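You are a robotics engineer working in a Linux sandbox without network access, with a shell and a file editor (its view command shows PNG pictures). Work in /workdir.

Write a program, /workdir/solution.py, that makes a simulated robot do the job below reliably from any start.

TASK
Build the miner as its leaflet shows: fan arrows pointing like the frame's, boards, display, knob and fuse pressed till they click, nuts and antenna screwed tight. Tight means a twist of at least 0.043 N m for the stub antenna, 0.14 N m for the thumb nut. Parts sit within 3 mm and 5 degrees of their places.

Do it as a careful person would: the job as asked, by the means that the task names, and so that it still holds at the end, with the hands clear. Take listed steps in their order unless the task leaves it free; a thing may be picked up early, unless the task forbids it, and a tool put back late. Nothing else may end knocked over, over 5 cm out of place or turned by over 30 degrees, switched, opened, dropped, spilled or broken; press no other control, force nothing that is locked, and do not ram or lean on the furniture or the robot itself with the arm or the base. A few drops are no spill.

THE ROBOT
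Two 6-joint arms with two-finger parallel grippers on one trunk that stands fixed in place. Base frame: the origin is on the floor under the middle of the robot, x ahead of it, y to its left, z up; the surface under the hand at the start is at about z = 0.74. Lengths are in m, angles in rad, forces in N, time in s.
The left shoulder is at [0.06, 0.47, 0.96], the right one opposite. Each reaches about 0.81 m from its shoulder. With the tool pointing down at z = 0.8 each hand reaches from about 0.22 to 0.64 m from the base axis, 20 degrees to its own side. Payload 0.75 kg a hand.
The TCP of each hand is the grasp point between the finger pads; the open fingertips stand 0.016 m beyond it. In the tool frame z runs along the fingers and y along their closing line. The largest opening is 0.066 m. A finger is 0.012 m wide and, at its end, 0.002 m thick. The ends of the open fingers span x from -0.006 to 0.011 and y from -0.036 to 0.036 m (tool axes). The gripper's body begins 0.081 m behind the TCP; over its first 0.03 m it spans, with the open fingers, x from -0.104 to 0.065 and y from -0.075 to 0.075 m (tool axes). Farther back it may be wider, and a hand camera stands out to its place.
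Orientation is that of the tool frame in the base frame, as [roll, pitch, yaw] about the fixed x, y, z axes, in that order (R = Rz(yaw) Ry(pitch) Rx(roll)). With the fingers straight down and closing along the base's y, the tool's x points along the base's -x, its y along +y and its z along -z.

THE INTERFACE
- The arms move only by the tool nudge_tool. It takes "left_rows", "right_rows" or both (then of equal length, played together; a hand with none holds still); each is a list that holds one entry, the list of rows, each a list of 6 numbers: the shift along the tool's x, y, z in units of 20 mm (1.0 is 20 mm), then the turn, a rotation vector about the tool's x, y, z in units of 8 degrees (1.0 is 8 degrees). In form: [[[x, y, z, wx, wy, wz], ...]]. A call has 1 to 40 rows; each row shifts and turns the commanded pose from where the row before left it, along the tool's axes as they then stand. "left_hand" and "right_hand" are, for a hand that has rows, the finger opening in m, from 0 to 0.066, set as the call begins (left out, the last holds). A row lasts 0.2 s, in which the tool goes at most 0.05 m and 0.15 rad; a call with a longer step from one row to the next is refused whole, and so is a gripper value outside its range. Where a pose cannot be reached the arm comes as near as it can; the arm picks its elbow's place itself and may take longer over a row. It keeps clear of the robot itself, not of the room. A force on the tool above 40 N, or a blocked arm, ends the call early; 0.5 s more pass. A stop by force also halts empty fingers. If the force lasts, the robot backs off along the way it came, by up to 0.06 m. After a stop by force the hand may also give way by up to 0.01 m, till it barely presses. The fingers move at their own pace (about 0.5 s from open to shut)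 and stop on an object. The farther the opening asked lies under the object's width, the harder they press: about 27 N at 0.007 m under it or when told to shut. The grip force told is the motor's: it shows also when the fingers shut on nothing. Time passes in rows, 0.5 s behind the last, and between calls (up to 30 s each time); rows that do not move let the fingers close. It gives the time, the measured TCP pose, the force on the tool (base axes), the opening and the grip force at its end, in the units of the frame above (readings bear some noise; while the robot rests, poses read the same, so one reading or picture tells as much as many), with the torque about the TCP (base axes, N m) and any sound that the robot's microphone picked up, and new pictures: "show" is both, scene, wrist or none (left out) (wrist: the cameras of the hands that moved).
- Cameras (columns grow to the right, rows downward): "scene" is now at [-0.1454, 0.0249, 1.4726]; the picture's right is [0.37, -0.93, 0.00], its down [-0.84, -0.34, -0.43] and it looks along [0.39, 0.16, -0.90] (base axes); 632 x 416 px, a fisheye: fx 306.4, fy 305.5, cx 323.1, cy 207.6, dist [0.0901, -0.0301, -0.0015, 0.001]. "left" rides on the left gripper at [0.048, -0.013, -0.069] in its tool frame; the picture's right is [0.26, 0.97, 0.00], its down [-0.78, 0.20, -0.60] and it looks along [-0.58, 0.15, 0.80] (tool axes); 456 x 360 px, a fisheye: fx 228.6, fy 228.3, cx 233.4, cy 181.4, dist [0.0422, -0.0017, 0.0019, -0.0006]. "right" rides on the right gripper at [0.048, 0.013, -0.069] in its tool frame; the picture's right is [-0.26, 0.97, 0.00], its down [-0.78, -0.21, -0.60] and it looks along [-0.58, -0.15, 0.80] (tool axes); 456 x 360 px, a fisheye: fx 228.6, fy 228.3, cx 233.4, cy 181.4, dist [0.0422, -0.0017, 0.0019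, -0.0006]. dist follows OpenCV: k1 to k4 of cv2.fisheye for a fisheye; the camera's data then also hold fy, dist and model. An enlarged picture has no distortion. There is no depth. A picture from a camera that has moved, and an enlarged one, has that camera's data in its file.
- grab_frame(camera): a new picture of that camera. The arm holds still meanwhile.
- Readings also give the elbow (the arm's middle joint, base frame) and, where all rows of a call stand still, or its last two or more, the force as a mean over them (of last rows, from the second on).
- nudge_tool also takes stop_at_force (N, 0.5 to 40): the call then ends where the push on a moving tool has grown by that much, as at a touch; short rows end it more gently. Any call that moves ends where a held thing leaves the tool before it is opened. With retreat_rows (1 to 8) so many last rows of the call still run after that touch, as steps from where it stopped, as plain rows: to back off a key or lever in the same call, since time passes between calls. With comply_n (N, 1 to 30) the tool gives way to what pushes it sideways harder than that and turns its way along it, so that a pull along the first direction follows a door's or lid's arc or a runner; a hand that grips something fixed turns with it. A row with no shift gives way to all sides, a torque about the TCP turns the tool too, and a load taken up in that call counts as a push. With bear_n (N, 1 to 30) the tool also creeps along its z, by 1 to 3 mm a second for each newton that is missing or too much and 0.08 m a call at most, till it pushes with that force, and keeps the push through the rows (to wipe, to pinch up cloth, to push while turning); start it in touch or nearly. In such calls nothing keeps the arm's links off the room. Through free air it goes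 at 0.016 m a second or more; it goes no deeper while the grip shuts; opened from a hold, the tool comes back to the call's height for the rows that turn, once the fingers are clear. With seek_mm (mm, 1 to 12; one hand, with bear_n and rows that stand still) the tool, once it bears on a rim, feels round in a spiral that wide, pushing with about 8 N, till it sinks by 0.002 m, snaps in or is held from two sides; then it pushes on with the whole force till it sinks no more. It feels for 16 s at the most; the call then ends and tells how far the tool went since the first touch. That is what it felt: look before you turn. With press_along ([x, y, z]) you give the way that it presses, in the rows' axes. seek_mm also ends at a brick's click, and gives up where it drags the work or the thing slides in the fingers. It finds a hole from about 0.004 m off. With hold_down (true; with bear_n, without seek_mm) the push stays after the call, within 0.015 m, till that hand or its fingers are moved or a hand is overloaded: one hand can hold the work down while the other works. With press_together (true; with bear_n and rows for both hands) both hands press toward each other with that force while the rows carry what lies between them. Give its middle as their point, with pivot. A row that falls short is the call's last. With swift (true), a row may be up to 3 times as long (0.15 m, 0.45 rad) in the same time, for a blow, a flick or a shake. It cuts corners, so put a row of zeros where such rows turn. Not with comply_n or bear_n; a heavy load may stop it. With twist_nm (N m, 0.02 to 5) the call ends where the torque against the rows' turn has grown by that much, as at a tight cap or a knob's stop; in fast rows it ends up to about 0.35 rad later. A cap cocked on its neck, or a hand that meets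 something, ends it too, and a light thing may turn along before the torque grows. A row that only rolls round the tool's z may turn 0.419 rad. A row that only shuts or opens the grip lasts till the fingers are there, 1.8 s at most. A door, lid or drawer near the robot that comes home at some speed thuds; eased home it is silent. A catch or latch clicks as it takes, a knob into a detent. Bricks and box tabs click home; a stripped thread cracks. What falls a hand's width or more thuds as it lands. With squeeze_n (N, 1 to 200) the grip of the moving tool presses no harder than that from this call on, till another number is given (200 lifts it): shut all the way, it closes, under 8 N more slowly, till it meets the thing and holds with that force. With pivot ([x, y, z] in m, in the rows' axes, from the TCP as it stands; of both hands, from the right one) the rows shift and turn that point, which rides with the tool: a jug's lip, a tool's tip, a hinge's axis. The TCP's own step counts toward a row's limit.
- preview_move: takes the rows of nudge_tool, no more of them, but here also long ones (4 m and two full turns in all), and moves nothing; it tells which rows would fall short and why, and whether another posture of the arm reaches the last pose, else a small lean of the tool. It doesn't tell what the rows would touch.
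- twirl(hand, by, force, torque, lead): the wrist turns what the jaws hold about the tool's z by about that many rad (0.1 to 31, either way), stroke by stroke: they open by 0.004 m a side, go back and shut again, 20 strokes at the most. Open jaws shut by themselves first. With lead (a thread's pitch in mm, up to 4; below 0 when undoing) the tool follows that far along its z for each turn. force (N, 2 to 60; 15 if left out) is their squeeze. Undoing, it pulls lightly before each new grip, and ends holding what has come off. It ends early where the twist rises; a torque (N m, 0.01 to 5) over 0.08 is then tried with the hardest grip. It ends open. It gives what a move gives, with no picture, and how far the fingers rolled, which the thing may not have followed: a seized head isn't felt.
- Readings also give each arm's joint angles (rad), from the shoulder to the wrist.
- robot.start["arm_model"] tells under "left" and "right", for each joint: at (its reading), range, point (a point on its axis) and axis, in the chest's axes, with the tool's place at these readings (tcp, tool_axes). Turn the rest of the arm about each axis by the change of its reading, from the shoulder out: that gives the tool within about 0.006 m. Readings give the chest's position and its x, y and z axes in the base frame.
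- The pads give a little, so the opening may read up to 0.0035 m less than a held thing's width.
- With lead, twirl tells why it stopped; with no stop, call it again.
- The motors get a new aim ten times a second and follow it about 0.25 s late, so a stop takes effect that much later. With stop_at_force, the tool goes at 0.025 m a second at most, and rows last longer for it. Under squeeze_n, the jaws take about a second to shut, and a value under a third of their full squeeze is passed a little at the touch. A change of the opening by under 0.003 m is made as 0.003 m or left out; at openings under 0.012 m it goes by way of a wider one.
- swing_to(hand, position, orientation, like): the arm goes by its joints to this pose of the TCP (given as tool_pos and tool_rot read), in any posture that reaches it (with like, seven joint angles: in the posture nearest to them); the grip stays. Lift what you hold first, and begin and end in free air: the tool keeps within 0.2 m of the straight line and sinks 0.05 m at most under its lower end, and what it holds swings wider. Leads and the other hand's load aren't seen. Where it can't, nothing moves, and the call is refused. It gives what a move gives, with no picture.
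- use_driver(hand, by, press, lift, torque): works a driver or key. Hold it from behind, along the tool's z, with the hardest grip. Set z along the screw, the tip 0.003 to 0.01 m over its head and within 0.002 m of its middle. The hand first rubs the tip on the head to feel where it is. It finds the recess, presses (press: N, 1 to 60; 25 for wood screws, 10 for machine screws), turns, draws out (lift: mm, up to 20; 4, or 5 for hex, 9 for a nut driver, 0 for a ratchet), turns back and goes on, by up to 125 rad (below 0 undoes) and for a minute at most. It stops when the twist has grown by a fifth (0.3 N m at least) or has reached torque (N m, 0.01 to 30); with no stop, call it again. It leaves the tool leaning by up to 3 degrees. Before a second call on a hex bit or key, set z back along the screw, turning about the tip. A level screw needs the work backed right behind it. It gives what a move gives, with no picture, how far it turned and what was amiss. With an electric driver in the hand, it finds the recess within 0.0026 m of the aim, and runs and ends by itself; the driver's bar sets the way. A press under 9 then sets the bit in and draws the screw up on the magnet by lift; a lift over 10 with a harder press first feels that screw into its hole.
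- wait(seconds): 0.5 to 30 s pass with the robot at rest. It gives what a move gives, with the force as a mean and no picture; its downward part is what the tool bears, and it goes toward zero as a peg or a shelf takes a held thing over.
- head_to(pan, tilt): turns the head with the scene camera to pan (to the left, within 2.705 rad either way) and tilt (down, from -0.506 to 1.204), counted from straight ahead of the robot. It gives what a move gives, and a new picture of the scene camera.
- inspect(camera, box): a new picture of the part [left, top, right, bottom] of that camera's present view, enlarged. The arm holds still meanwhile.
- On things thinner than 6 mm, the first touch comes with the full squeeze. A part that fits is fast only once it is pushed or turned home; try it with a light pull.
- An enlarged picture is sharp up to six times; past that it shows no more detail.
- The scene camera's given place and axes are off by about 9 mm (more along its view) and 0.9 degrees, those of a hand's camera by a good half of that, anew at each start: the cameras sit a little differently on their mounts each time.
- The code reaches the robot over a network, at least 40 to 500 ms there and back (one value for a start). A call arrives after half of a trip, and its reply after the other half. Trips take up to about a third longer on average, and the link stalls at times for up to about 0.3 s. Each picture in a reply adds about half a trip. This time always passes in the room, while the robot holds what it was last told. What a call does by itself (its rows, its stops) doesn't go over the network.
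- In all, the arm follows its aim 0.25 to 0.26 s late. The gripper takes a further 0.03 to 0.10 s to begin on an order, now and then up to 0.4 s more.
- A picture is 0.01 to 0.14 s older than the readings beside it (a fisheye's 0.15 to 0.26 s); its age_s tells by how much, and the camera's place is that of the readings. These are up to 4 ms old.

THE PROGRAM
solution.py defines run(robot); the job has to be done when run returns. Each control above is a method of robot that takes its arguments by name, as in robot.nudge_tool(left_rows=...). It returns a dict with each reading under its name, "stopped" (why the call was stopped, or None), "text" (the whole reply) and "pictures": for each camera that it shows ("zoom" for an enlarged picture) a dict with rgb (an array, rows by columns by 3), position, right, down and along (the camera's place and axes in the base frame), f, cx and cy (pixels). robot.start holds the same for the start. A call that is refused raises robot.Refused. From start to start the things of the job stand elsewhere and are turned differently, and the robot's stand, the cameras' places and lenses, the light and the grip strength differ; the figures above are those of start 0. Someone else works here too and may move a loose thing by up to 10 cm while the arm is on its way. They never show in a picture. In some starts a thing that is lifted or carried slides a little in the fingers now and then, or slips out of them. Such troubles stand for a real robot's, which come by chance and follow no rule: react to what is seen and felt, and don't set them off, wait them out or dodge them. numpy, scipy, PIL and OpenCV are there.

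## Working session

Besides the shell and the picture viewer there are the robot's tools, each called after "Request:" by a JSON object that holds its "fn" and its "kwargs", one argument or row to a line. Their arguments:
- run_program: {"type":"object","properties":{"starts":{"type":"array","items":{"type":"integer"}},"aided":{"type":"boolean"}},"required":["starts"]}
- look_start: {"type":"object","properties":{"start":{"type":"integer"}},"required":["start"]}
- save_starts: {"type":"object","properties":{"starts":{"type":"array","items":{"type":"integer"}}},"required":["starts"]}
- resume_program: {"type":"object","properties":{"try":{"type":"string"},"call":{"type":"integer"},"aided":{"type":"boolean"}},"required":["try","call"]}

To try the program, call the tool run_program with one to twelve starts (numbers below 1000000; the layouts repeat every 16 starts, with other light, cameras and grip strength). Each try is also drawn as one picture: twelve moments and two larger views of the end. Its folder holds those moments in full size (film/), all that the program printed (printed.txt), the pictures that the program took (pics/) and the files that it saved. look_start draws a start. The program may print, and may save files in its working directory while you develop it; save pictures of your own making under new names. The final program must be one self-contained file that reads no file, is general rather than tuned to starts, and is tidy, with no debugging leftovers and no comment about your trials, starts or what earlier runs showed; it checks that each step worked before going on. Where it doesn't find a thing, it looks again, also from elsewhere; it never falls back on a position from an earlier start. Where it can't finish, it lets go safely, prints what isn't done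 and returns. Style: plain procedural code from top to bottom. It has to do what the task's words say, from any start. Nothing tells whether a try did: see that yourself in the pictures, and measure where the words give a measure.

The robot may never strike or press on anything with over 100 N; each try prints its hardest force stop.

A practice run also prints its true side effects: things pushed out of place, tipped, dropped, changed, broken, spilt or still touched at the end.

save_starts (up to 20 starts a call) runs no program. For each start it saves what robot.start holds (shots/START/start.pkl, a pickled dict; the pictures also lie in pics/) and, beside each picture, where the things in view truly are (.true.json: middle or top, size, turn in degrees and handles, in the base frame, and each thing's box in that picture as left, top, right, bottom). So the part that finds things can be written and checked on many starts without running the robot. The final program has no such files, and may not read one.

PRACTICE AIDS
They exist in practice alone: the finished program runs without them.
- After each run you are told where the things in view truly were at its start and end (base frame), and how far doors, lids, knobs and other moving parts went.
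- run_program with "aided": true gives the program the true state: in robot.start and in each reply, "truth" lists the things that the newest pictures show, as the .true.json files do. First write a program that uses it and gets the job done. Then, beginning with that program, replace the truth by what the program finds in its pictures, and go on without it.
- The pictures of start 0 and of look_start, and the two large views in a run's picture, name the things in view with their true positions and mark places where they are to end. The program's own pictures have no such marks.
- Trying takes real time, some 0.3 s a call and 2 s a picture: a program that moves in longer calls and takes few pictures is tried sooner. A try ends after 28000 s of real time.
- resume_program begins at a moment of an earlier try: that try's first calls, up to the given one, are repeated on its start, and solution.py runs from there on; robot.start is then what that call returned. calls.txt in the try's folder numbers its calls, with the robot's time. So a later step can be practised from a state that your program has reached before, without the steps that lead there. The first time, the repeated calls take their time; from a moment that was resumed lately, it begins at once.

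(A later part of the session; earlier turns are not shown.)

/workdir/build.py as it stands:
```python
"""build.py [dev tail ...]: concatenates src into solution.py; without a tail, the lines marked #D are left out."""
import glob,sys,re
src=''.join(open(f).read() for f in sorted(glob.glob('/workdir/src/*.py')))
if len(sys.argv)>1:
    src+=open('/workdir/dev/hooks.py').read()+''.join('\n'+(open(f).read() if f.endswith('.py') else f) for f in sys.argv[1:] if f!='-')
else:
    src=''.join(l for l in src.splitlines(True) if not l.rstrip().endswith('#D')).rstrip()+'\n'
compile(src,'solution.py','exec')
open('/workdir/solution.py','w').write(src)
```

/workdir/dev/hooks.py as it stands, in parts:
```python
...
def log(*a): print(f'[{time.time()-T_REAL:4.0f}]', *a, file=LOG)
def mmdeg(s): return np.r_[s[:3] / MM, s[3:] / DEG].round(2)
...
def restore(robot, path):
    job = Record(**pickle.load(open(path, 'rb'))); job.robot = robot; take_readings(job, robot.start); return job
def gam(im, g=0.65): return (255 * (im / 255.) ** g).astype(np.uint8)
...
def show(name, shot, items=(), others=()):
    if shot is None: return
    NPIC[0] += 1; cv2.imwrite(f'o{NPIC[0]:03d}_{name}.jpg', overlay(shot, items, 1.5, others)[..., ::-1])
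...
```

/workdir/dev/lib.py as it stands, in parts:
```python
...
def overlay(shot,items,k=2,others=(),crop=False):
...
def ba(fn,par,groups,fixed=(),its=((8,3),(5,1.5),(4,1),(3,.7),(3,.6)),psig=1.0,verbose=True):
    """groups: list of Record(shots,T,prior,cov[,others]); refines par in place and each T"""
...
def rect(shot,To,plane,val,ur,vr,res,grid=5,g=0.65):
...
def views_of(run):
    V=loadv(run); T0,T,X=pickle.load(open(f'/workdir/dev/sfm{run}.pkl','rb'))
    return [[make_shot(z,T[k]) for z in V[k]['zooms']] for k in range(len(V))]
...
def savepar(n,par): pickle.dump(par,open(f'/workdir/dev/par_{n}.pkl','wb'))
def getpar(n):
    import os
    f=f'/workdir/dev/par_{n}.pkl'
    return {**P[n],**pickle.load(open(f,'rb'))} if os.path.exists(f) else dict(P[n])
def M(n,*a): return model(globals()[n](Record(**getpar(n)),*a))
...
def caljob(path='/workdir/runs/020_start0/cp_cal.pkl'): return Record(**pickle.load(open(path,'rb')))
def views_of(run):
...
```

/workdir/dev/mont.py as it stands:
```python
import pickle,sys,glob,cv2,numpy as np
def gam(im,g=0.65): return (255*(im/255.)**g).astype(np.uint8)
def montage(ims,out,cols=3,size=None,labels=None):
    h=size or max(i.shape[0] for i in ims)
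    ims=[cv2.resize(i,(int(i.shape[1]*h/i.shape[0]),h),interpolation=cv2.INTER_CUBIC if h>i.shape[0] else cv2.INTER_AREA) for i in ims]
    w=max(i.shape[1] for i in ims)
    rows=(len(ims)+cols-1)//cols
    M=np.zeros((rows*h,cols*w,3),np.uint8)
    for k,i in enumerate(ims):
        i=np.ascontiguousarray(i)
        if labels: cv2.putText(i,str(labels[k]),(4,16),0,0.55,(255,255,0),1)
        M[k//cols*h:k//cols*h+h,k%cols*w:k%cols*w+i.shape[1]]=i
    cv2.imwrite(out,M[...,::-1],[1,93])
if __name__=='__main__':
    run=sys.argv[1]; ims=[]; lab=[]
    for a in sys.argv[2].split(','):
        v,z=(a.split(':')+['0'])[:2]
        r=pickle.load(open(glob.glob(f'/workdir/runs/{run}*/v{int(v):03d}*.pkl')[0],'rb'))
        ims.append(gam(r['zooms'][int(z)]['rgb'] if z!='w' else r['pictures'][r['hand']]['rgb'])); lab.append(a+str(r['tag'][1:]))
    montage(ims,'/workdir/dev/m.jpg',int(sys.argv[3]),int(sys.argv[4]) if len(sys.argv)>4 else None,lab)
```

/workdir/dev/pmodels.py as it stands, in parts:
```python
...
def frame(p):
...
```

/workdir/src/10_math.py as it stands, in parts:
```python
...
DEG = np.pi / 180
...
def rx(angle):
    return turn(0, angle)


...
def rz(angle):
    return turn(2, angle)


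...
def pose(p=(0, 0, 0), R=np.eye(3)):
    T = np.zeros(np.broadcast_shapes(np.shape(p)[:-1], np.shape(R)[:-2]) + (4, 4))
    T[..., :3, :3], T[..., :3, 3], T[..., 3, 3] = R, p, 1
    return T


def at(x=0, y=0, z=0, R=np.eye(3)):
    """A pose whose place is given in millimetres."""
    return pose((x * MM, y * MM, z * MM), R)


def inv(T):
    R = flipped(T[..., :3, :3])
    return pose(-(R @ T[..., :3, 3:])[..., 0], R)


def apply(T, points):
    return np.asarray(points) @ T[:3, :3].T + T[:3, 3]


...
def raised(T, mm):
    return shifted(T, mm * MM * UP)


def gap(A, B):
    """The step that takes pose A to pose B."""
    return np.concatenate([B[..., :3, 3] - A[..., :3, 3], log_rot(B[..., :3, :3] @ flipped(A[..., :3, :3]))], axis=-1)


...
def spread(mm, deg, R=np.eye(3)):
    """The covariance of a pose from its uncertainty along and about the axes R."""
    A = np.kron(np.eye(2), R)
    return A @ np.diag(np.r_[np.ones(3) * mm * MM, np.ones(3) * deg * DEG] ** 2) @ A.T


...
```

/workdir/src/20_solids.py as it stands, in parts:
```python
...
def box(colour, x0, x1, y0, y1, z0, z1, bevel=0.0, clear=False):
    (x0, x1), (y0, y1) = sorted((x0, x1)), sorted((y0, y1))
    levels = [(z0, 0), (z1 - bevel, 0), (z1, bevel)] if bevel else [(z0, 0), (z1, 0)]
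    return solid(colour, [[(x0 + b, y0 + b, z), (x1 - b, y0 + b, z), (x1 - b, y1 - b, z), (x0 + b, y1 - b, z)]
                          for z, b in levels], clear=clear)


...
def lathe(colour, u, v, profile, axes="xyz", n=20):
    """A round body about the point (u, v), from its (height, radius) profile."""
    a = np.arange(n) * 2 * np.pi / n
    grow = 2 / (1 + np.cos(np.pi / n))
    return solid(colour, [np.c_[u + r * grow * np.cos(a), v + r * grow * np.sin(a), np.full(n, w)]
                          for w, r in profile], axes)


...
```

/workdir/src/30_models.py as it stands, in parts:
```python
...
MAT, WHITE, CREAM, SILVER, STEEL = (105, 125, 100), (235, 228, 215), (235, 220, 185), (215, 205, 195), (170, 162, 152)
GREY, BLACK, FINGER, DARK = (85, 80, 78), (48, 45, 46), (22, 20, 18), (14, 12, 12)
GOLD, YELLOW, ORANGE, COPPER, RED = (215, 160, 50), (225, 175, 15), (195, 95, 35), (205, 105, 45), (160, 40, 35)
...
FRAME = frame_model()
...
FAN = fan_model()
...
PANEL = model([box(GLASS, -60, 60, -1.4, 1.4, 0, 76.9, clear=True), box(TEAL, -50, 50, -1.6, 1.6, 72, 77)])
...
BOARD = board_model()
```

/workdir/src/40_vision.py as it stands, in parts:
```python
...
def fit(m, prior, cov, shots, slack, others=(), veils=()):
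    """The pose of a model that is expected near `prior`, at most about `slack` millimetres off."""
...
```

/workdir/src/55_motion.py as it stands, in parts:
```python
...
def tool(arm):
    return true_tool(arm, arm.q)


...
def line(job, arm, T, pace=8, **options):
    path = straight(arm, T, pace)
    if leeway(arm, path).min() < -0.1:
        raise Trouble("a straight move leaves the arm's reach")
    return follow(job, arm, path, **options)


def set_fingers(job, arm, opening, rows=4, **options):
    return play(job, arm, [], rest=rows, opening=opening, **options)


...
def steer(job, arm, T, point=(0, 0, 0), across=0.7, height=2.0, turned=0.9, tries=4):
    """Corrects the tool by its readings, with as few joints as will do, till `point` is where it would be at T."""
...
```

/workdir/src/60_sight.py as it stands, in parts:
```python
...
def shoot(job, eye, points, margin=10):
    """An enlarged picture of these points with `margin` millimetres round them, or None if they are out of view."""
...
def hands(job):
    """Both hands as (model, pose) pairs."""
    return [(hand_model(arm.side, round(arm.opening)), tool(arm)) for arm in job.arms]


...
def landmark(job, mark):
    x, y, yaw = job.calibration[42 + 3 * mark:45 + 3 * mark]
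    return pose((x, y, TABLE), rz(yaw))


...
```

```bash
cd /workdir
cat > dev/t_ins.py <<'EOF'
def rel(arm,place): return mmdeg(gap(pose(),inv(place)@tool(arm)@arm.grip))
def look(job,arm,tag):
    P=tool(arm)@arm.grip; F=job.frame.T
    S=[shoot(job,e,np.vstack([apply(P,FAN.outline),apply(F@at(-66,0,50),FAN.outline[::2])])) for e in job.eyes]
    f=fit(FAN,P,spread(3,3),S,4,others=[(FRAME,F)],veils=hands(job)); g=fit(FRAME,F,spread((2,2,.2),(.1,.1,1)),S,3,veils=hands(job)+[(FAN,P)])
    log(tag,'fan',mmdeg(gap(P,f.T)),round(f.score,2),'frame',mmdeg(gap(F,g.T)),round(g.score,2),'rel',mmdeg(gap(pose(),inv(g.T@at(-66.55,0,14))@f.T)))
    for s in S[1:]: show(tag,s,[(FAN,f.T),(FRAME,g.T)])
    arm.grip=inv(tool(arm))@f.T; job.frame.T=g.T
def run(robot):
    job=restore(robot,'/workdir/runs/026_start0/cp_hover.pkl'); L,R=job.arms; rng=np.random.default_rng(0)
    look(job,L,'hover')
    for k in range(24):
        place=job.frame.T@at(-66.55,0,14); entry=place@at(0,0,70); point=L.grip[:3,3]
        off=at(*rng.uniform(-1.5,1.5,2)*(k>=12))
        H=raised(entry@off,3)@inv(L.grip)
        line(job,L,raised(H,10),5,rest=0); line(job,L,H,4); c=job.calls
        if k%2: steer(job,L,H,point,across=0.8,tries=3)
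        a=rel(L,entry); line(job,L,raised(entry@off,-3)@inv(L.grip),3,free=False,rest=1)
        log(k,job.calls-c,a[:3],'->',rel(L,entry),L.force)
        if k%6==5: line(job,L,raised(H,3),5,free=False); look(job,L,'again')
    place=job.frame.T@at(-66.55,0,14); entry=place@at(0,0,70)
    for k in range(6):
        H=raised(entry,3)@inv(L.grip); line(job,L,raised(H,10),5,rest=0); line(job,L,H,4); steer(job,L,H,point,across=0.8,tries=3)
        line(job,L,raised(entry,-4)@inv(L.grip),3,free=False,rest=1)
        if rel(L,entry)[2]<-2: break
    for d in (55,35,15,0,-3):
        line(job,L,raised(place,d)@inv(L.grip),6,free=False,rest=1); log(d,rel(L,place),L.force)
    set_fingers(job,L,28); line(job,L,raised(tool(L),45)); 
    S=[shoot(job,e,apply(place,FAN.outline)) for e in job.eyes]; F=job.frame.T
    g=fit(FRAME,F,spread((2,2,.2),(.1,.1,1)),S,3,veils=hands(job)+[(FAN,place)]); place=g.T@at(-66.55,0,14)
    f=fit(FAN,place,spread(3,3),S,4,others=[(FRAME,g.T)],veils=hands(job)); log('end',mmdeg(gap(F,g.T)),mmdeg(gap(place,f.T)),f.score)
    for s in S: show('end',s,[(FAN,f.T),(FRAME,g.T)])
EOF
python3 build.py "LAYOUT=0" dev/t_ins.py
```

```text
(no output)
```

Request:
{"fn": "resume_program", "kwargs": {
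  "try": "026_start0",
  "call": 69
}}

```text
start 0: the program ran to its end; ended at 406 s after 157 calls; force stops 0; side effects: none; picture: runs/032_start0/film.png
truly, at the start (base frame, m): miner frame middle [0.415, 0.1, 0.786], turned -90.0 degrees; case fan middle [0.554, 0.406, 0.77], turned -65.0 degrees; case fan middle [0.279, 0.442, 0.77], turned -6.0 degrees; fan guard middle [0.402, 0.287, 0.78], turned -96.0 degrees; fan guard middle [0.43, 0.285, 0.78], turned -96.0 degrees; copper bus bar middle [0.508, -0.003, 0.744], turned 111.0 degrees; copper bus bar middle [0.516, 0.052, 0.744], turned -116.0 degrees; side panel middle [0.457, 0.282, 0.784], turned -96.0 degrees; side panel middle [0.485, 0.279, 0.784], turned -96.0 degrees; top deck middle [0.47, -0.131, 0.766], turned -95.0 degrees; hash board middle [0.213, 0.251, 0.78], turned -103.0 degrees; hash board middle [0.248, 0.243, 0.78], turned -103.0 degrees; hash board middle [0.283, 0.235, 0.78], turned -103.0 degrees; thumb nut middle [0.458, -0.375, 0.746], turned -81.0 degrees; thumb nut middle [0.565, -0.134, 0.746], turned 134.0 degrees; control board middle [0.36, -0.132, 0.748], turned 22.0 degrees
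truly, at the end (base frame, m): miner frame middle [0.415, 0.1, 0.786], turned -90.0 degrees; case fan middle [0.554, 0.406, 0.77], turned -65.0 degrees; case fan middle [0.416, 0.166, 0.784], turned -90.0 degrees; fan guard middle [0.402, 0.287, 0.78], turned -96.0 degrees; fan guard middle [0.43, 0.285, 0.78], turned -96.0 degrees; copper bus bar middle [0.508, -0.003, 0.744], turned 111.0 degrees; copper bus bar middle [0.516, 0.052, 0.744], turned -116.0 degrees; side panel middle [0.457, 0.282, 0.784], turned -96.0 degrees; side panel middle [0.485, 0.279, 0.784], turned -96.0 degrees; top deck middle [0.47, -0.131, 0.766], turned -95.0 degrees; hash board middle [0.213, 0.251, 0.78], turned -103.0 degrees; hash board middle [0.248, 0.243, 0.78], turned -103.0 degrees; hash board middle [0.283, 0.235, 0.78], turned -103.0 degrees; thumb nut middle [0.458, -0.375, 0.746], turned -81.0 degrees; thumb nut middle [0.565, -0.134, 0.746], turned 134.0 degrees; control board middle [0.36, -0.132, 0.748], turned 22.0 degrees
```

```bash
cd /workdir && cat runs/032*/log.txt
```

```text
[   3] hover fan [-0.1   0.63  0.07 -0.54 -0.24  0.37] 0.61 frame [ 0.07  0.03  0.01 -0.03  0.01 -0.1 ] 0.69 rel [-0.69 -0.45 81.09  0.24 -0.23 -0.04]
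[   5] 0 1 [0.41 2.13 3.91] -> [-0.16  0.4  -4.37  0.05  0.38 -0.43] [0.1 1.4 0.4]
[   7] 1 2 [-0.04 -0.08  1.52] -> [ 1.06  0.86 -1.22  0.06 -0.21  0.28] [-0.8 -0.4  4.1]
[   9] 2 1 [0.93 1.61 3.22] -> [ 0.78  0.66 -1.52  0.06 -0.33  0.45] [ 0.  -0.6  2.9]
[  13] 3 4 [-0.77 -0.62  1.61] -> [ 0.83  2.08  1.07  0.45 -0.44  0.17] [ 2.1 -1.1  0. ]
[  15] 4 1 [-0.54  1.44  4.4 ] -> [ 0.1   0.94 -1.59  0.11 -0.03  0.05] [-1.3  0.1  1.9]
[  18] 5 3 [-0.63 -0.05  2.15] -> [ 1.61  0.28 -0.19  0.17 -0.32  0.06] [1.1 0.5 1.1]
[  20] again fan [-0.54  0.15  0.48 -0.03  0.28  0.09] 0.63 frame [-0.54  0.72  0.22  0.02  0.    0.33] 0.68 rel [ 0.83 -0.3  77.03 -0.32 -0.17 -0.41]
[  22] 6 1 [-0.53  1.48  4.47] -> [ 0.25  0.6  -2.48  0.08  0.16 -0.11] [-0.1 -0.5  0.3]
[  26] 7 4 [-0.92 -0.4   1.83] -> [ 1.61  1.29  0.48  0.48 -0.27  0.3 ] [ 2.1 -0.6 -0.8]
[  27] 8 1 [1.88 0.87 4.  ] -> [ 0.83  0.74 -1.63  0.06 -0.34  0.01] [ 0.2 -0.5  2.3]
[  30] 9 3 [-0.49 -0.3   1.54] -> [ 0.92  1.39 -0.37  0.29 -0.41  0.01] [ 3.3 -1.3 -0.5]
[  32] 10 1 [0.18 1.54 4.8 ] -> [ 0.79  1.56 -1.26  0.25 -0.08  0.13] [-0.8 -0.8  2. ]
[  35] 11 3 [0.16 0.15 1.9 ] -> [ 0.61  0.51 -1.63 -0.09  0.05  0.14] [0.4 0.2 0.3]
[  38] again fan [ 0.27 -0.12 -0.06 -0.04  0.09  0.04] 0.57 frame [-0.07  0.21 -0.03  0.02 -0.03  0.14] 0.66 rel [ 0.87  1.3  76.35 -0.2  -0.04  0.04]
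[  40] 12 1 [0.63 1.63 3.36] -> [ 0.49  1.1  -1.56  0.2   0.19  0.07] [ 0.8 -0.6  1. ]
[  42] 13 2 [0.93 1.89 1.91] -> [ 2.13  2.98 -0.48 -0.15 -0.12  0.11] [-0.2  1.2  7.3]
[  44] 14 1 [1.6  2.78 4.22] -> [ 1.87  2.64 -0.5   0.18 -0.18 -0.2 ] [0.1 0.2 4.1]
[  47] 15 2 [ 1.04 -0.76  1.99] -> [ 1.9   1.63 -1.11  0.07 -0.02 -0.2 ] [1.1 1.2 1. ]
[  49] 16 1 [-1.16  2.61  4.86] -> [-0.41  3.77 -0.14  0.36 -0.01 -0.15] [0.  0.8 3.7]
[  52] 17 2 [-0.4  -0.2   1.79] -> [ 1.22  0.04 -1.13 -0.03  0.03  0.08] [0.3 0.1 2.5]
[  54] again fan [-0.37 -0.27  0.22  0.    0.06  0.07] 0.62 frame [-0.11 -0.13  0.09 -0.    0.01 -0.23] 0.69 rel [ 0.89 -2.27 76.1  -0.19 -0.17  0.32]
[  56] 18 1 [1.85 3.55 4.96] -> [ 2.01  3.71  0.04  0.25 -0.29  0.28] [ 0.8 -0.5  5.9]
[  60] 19 4 [1.24 1.12 3.02] -> [ 3.33  3.38  1.87  0.81 -0.6  -0.03] [ 0.7 -0.4  0.6]
[  62] 20 1 [1.41 1.85 3.43] -> [ 1.38  1.52 -0.99  0.42 -0.08 -0.04] [ 0.5 -0.5  1.3]
[  65] 21 4 [ 1.64 -0.18  3.18] -> [ 3.69  1.86  2.43  0.59 -0.48 -0.01] [ 0.   1.1 -0.4]
[  67] 22 1 [2.74 2.79 3.2 ] -> [ 2.76  3.17  0.01  0.13 -0.34  0.11] [ 0.  -0.8  6.6]
[  72] 23 4 [-1.28  0.76  3.17] -> [ 0.05  2.92 -0.04  0.7  -0.25 -0.05] [ 1.4  0.  -0.4]
[  74] again fan [ 0.21  0.01  0.    0.   -0.06 -0.03] 0.6 frame [ 0.04 -0.16 -0.08 -0.    0.02 -0.01] 0.7 rel [-2.08  0.24 75.96  0.11  0.14  0.  ]
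[  94] 55 [ 0.45  1.46 55.67  0.19 -0.05  0.19] [-0.2  0.9  0.6]
[  95] 35 [ 0.57  1.47 36.35  0.03  0.02  0.12] [ 0.8 -0.3  1.2]
[  96] 15 [ 0.75  1.56 15.85 -0.01  0.08  0.09] [0.5 0.2 0.7]
[  96] 0 [ 1.05  1.87  1.22  0.23 -0.09 -0.02] [0.8 0.8 0.7]
[  97] -3 [ 1.2   1.97 -0.06  0.34 -0.11 -0.04] [-0.1  0.7  5.8]
[ 100] end [ 0.83 -0.62 -0.14 -0.02  0.02 -0.28] [ 0.29 -0.35  0.   -0.1   0.1   0.05] 0.6969671750667141
```

```bash
cd /workdir
cd dev && python3 mont.py 008 19,21,24,27,31,34,37,40 4 400
```

```text
(no output)
```

View /workdir/dev/m.jpg

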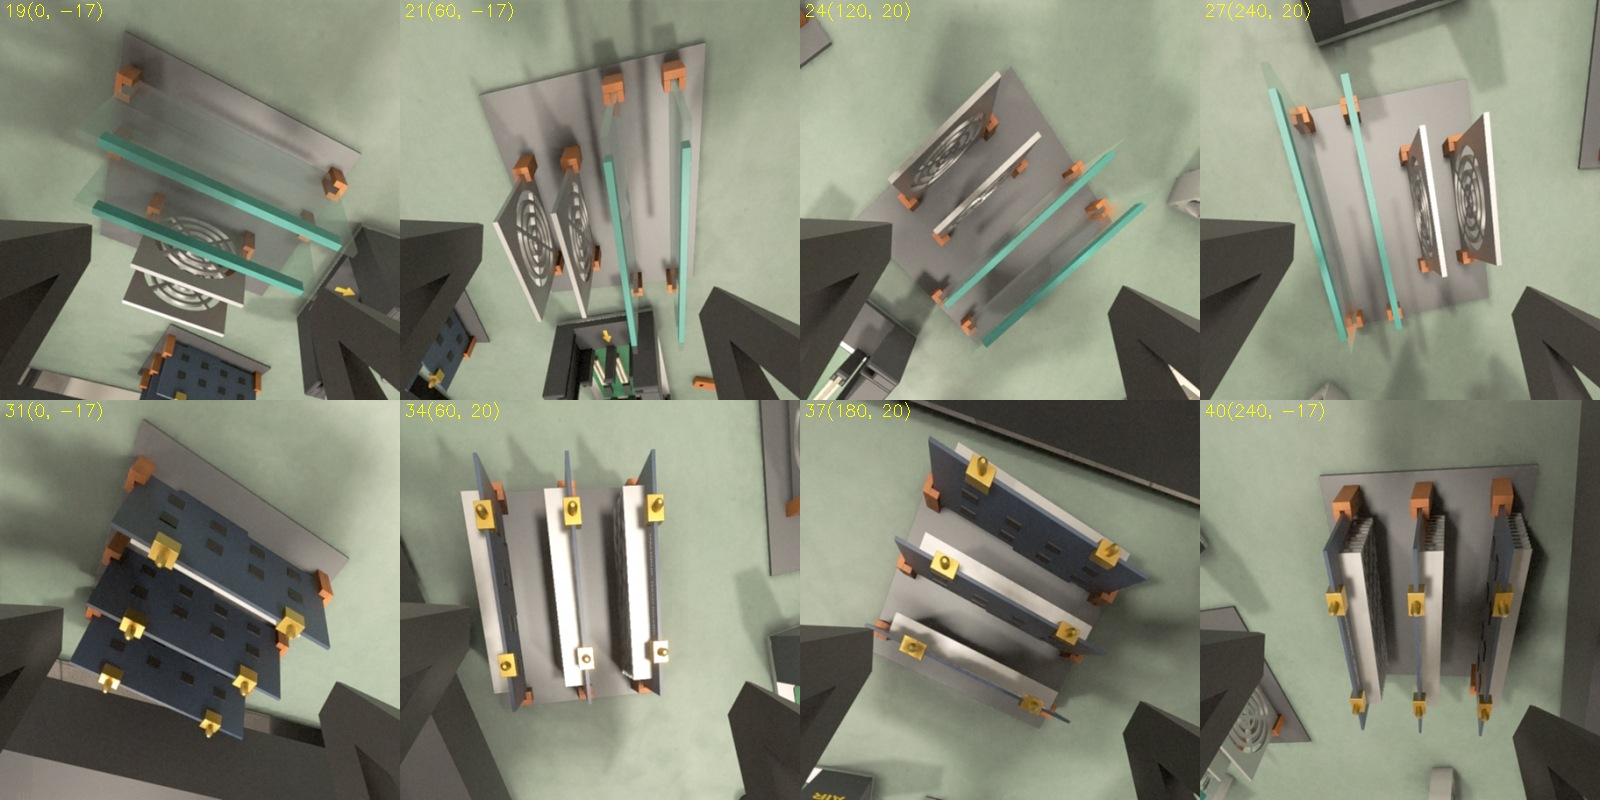

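```bash
cd /workdir/dev && cat >> lib.py <<'EOF'
def truth0():
    job=caljob(); tr=pickle.load(open('/workdir/dev/truth.pkl','rb'))[0]
    out=[(t['name'],pose((*t['centre'][:2],t['foot_top_z'][0]),rz(t['yaw']*DEG))) for t in tr]
    A=landmark(job,0)@inv(out[0][1]); return [(n,A@T) for n,T in out],A
EOF
cat > r1.py <<'EOF'
from lib import *
S=views_of('008'); tt,A=truth0()
print([(n,mmdeg(gap(pose(),T))[[0,1,2,5]]) for n,T in tt])
R1=A@pose((.444,.283,.74),rz(-96*DEG)); R2=A@pose((.248,.243,.74),rz(-103*DEG))
ims=[rect(S[21][0],R1,'z',3,(-80,80),(-80,80),0.3,10),rect(S[27][0],R1,'z',3,(-80,80),(-80,80),0.3,10),rect(S[19][0],R1,'y',-42,(-80,80),(-30,130),0.3,10),
rect(S[40][0],R2,'z',3,(-80,80),(-80,80),0.3,10),rect(S[31][0],R2,'y',36.85,(-80,80),(-30,130),0.3,10),rect(S[25][0],R1,'y',-42,(-80,80),(-30,130),0.3,10)]
montage(ims,'m.jpg',3)
print([len(s) for s in S])
EOF
python3 r1.py
```

```text
[('miner frame', array([417.56,  97.1 , 740.  , -90.54])), ('case fan', array([559.46, 401.77, 740.  , -65.54])), ('case fan', array([284.82, 440.38, 740.  ,  -6.54])), ('fan guard', array([406.34, 284.22, 745.  , -96.54])), ('fan guard', array([434.32, 281.95, 745.  , -96.54])), ('copper bus bar', array([509.58,  -6.78, 740.  , 110.46])), ('copper bus bar', array([ 518.1 ,   48.14,  740.  , -116.54])), ('side panel', array([461.29, 278.69, 745.  , -96.54])), ('side panel', array([489.26, 275.43, 745.  , -96.54])), ('top deck', array([ 470.36, -134.41,  752.  ,  -95.54])), ('hash board', array([ 217.01,  250.01,  744.  , -103.54])), ('hash board', array([ 251.93,  241.68,  744.  , -103.54])), ('hash board', array([ 286.85,  233.35,  744.  , -103.54])), ('thumb nut', array([ 456.05, -378.29,  740.  ,  -81.54])), ('thumb nut', array([ 565.33, -138.31,  740.  ,  133.46])), ('control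 board', array([ 360.36, -134.37,  740.  ,   21.46]))]
[3, 3, 3, 3, 3, 3, 3, 3, 3, 3, 3, 1, 1, 1, 1, 1, 1, 1, 1, 1, 1, 1, 1, 1, 1, 1, 1, 1, 1, 1, 1, 1, 1, 1, 1, 1, 1, 1, 1, 1, 1, 1, 1, 1, 1, 1, 1, 1, 1]
```

View /workdir/dev/m.jpg

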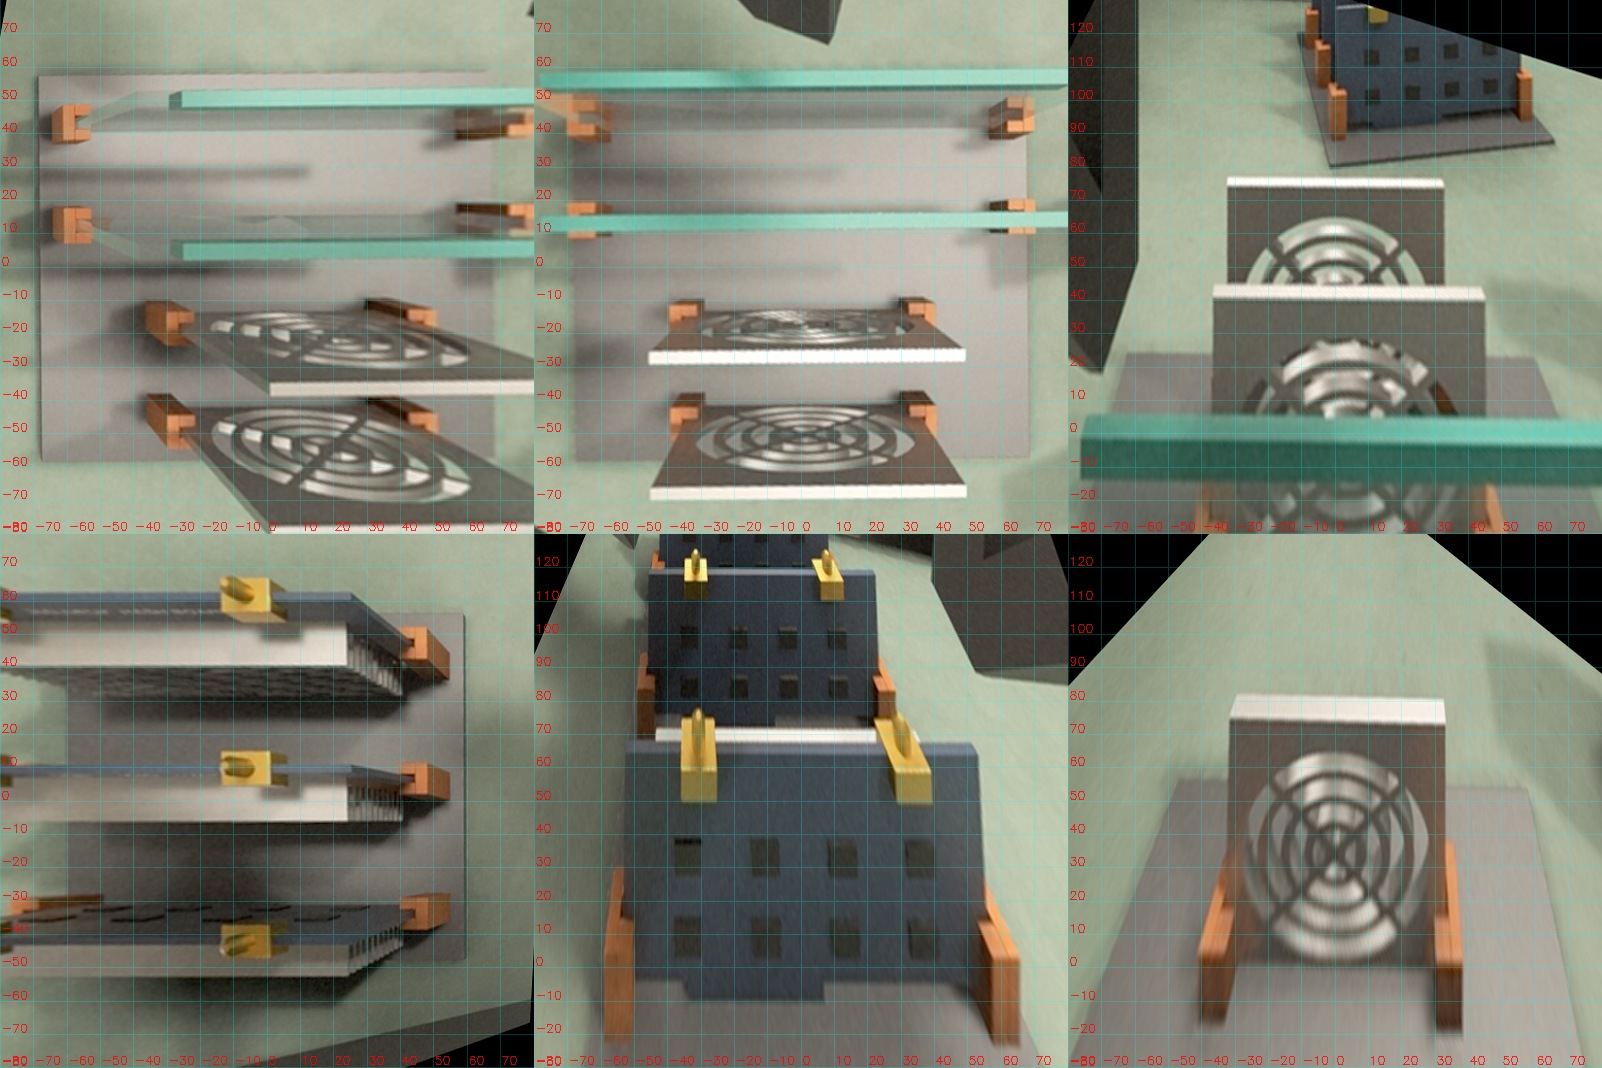

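```bash
cd /workdir/dev && cat >> pmodels.py <<'EOF'
PLATE=(140,128,122)
def posts(y,reach,p):
    return [s for a in (1,-1) for s in [box(ORANGE,a*reach,a*(reach+p.back),y-p.w,y+p.w,p.t,p.h)]+[box(ORANGE,a*(reach-p.lip),a*reach,y+b*p.g,y+b*p.w,p.t,p.h) for b in (1,-1)]]
def rack1(p): return [box(PLATE,-p.x,p.x,-p.y,p.y,0,p.t)]+[s for y,r in ((-42,p.r0),(-14,p.r0),(14,p.r1),(42,p.r1)) for s in posts(y,r,p)]
P['rack1']=dict(x=68,y=58,t=3,h=23,r0=33.3,r1=60.8,back=4,lip=4,w=5,g=2)
def rack2(p): return [box(PLATE,-p.x,p.x,p.y0,p.y1,0,p.t)]+[s for y in (-36,0,36) for s in posts(y,p.r0,p)]
P['rack2']=dict(x=59.5,y0=-52,y1=52,t=3,h=28,r0=52.3,back=4,lip=4,w=5,g=1.8)
def guard(p): return [box(STEEL,-p.w,p.w,-p.t,p.t,0,p.h)]+[lathe(GREY,0,p.c,[(s*p.t-0.03,p.r),(s*p.t+0.03,p.r)],'xzy',36) for s in (1,-1)]
P['guard']=dict(w=32.5,t=1,h=69,c=30,r=27)
EOF
cat > r1.py <<'EOF'
from lib import *
S=views_of('008'); tt,A=truth0()
R1=A@pose((.444,.283,.74),rz(-96*DEG)); R2=A@pose((.248,.243,.74),rz(-103*DEG))@at(0,2,0)
s1=[S[k][0] for k in range(19,31)]; s2=[S[k][0] for k in range(31,42)]
Tg=[fit(M('guard'),tt[k][1],spread((2,2,1),(2,.3,1)),s1,2,others=[(M('rack1'),R1)]).T for k in (3,4)]
Tp=[fit(PANEL,tt[k][1],spread((2,2,1),(2,.3,1)),s1,2).T for k in (7,8)]
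Tb=[]
for k in (10,11,12):
    f=max((fit(BOARD,tt[k][1]@at(0,3,0,rx(a*DEG)),spread((2,3,1),(3,.3,1)),s2,2,others=[(BOARD,tt[j][1]) for j in (10,11,12) if j!=k]) for a in (-3,0,3)),key=lambda f:f.score); Tb.append(f.T); print(f.score)
p=getpar('rack1'); g=Record(shots=s1,T=R1,prior=R1,cov=spread((2,2,.3),(.1,.1,1)),others=[(M('guard'),T) for T in Tg]+[(PANEL,T) for T in Tp]); m1=ba(rack1,p,[g],psig=2); savepar('rack1',p); R1=g.T
p=getpar('rack2'); g=Record(shots=s2,T=R2,prior=R2,cov=spread((2,3,.3),(.1,.1,1)),others=[(BOARD,T) for T in Tb]); m2=ba(rack2,p,[g],psig=2); savepar('rack2',p); R2=g.T
p=getpar('guard'); G=[Record(shots=s1,T=T,prior=T,cov=spread(1,1),others=[(m1,R1),(M('guard'),Tg[1-k])]+[(PANEL,T) for T in Tp]) for k,T in enumerate(Tg)]; mg=ba(guard,p,G,psig=2,fixed=('h',)); savepar('guard',p); Tg=[g.T for g in G]
p=getpar('panel'); G=[Record(shots=s1,T=T,prior=T,cov=spread(1,1),others=[(m1,R1)]+[(mg,T) for T in Tg]) for k,T in enumerate(Tp)]; mp=ba(panel,p,G,psig=2); savepar('panel',p); Tp=[g.T for g in G]
for T in Tg+Tp: print(mmdeg(gap(pose(),inv(R1)@T)))
for T in Tb: print(mmdeg(gap(pose(),inv(R2)@T)))
montage([overlay(s,[(m1,R1)]+[(mg,T) for T in Tg]+[(mp,T) for T in Tp]) for s in (s1[2],s1[6],s1[9])]+[overlay(s,[(m2,R2)]+[(BOARD,T) for T in Tb]) for s in (s2[0],s2[5],s2[9])],'m.jpg',3,560)
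EOF
python3 r1.py
```

```text
0.6287593894358275
0.6261245038231698
0.6238835204981668
x=67.80, y=57.89, t=4.19?, h=23.86?, r0=33.37, r1=60.87, back=3.13, lip=4.34, w=4.66, g=1.73
x=59.37, y0=-52.50, y1=51.81, t=3.76?, h=27.67?, r0=52.34, back=3.17, lip=4.18, w=4.17, g=1.21
w=32.51, t=1.34, c=32.00, r=23.18
t=1.57, h=76.99, w=51.92, u=1.57, z=70.10
[  0.08 -42.12   6.24   0.91  -0.04  -0.04]
[  0.19 -13.99   6.24   1.01  -0.16  -0.  ]
[ 0.03 14.22  6.15  1.27 -0.07 -0.01]
[-0.05 42.16  6.16  1.21 -0.01  0.01]
[ -0.16 -35.32   5.08   2.78   0.16  -0.05]
[-0.1   0.72  5.28  2.8   0.11 -0.04]
[-0.05 36.71  5.35  2.8   0.08 -0.02]
```

View /workdir/dev/m.jpg

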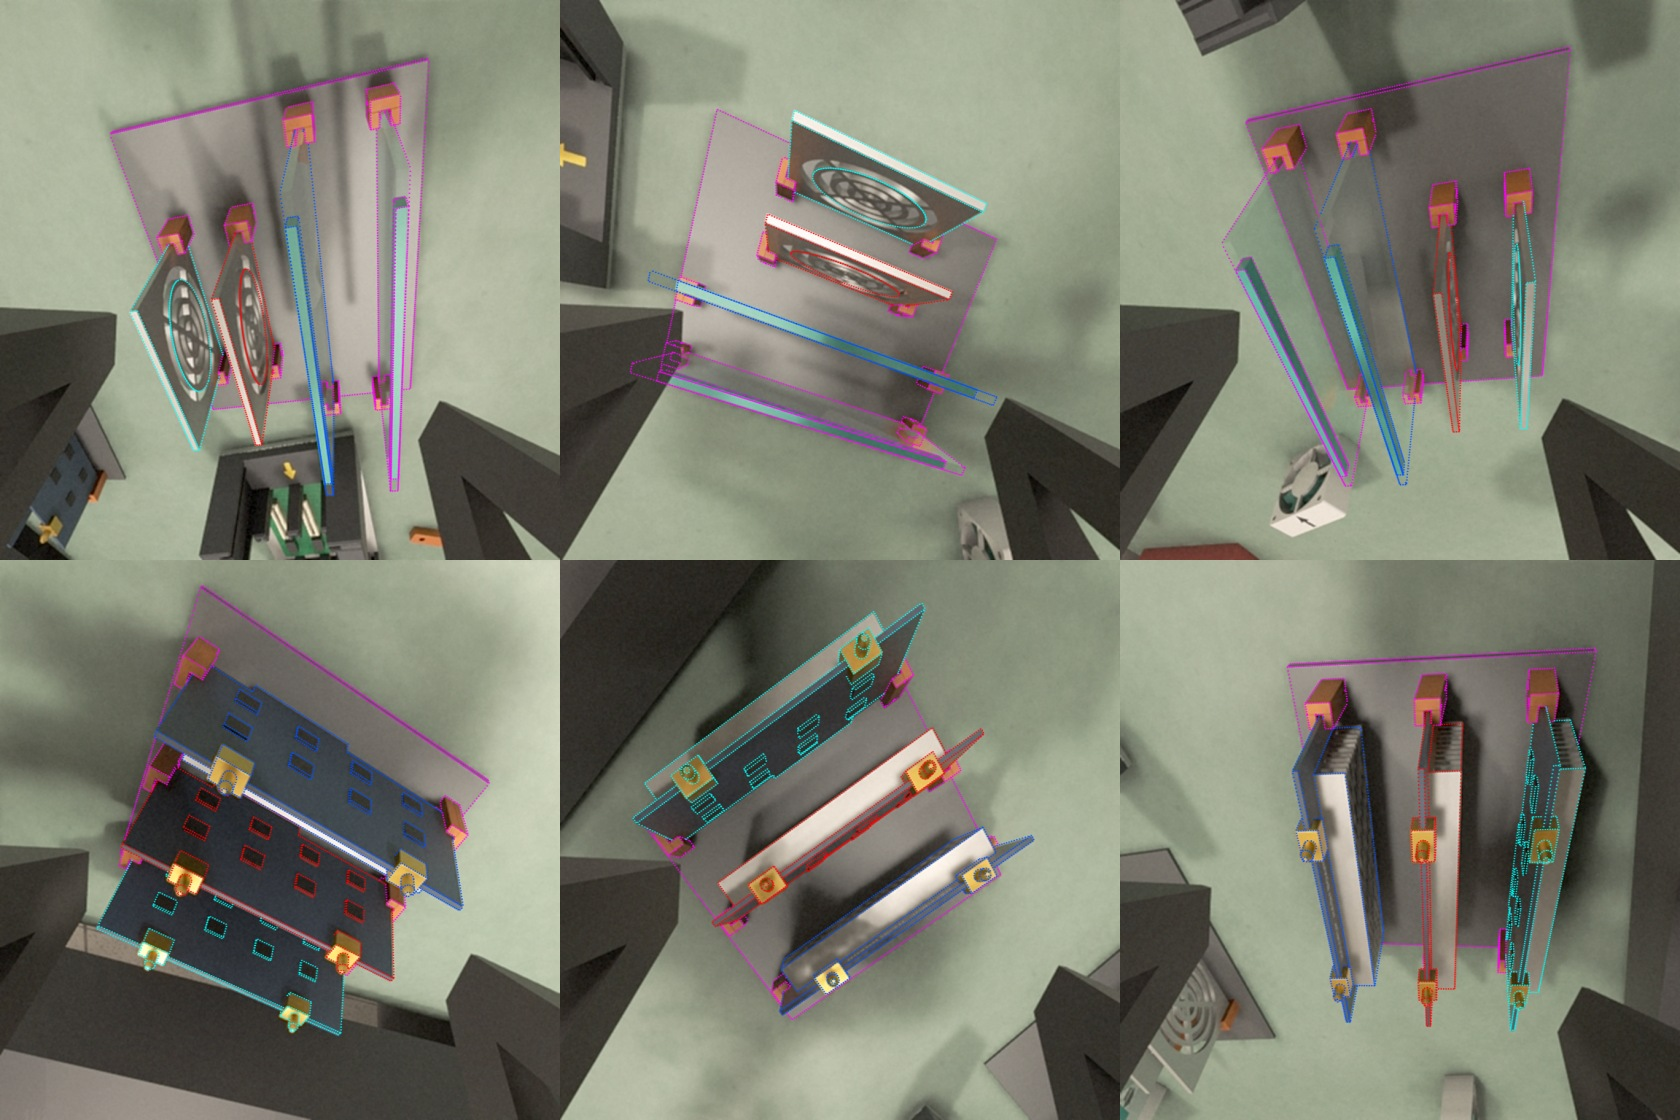

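```bash
cd /workdir/dev && cat > r1.py <<'EOF'
from lib import *
S=views_of('009'); print([len(s) for s in S])
montage([gam(S[k][0].rgb) for k in (0,2,4,6,9,12,14,17)],'m.jpg',4,460,labels=(0,2,4,6,9,12,14,17))
EOF
python3 r1.py
```

```text
[3, 3, 3, 3, 3, 3, 3, 3, 3, 1, 1, 1, 1, 1, 1, 1, 1, 1, 1, 1, 1, 1, 1, 1, 1, 1, 1, 1, 1, 1, 1, 1, 1, 1, 1, 1, 1, 1, 1, 1, 1, 1, 1, 1, 1, 1, 1, 1, 1, 1, 1, 1, 1, 1, 1, 1, 1, 1, 1, 1, 1, 1, 1, 1]
```

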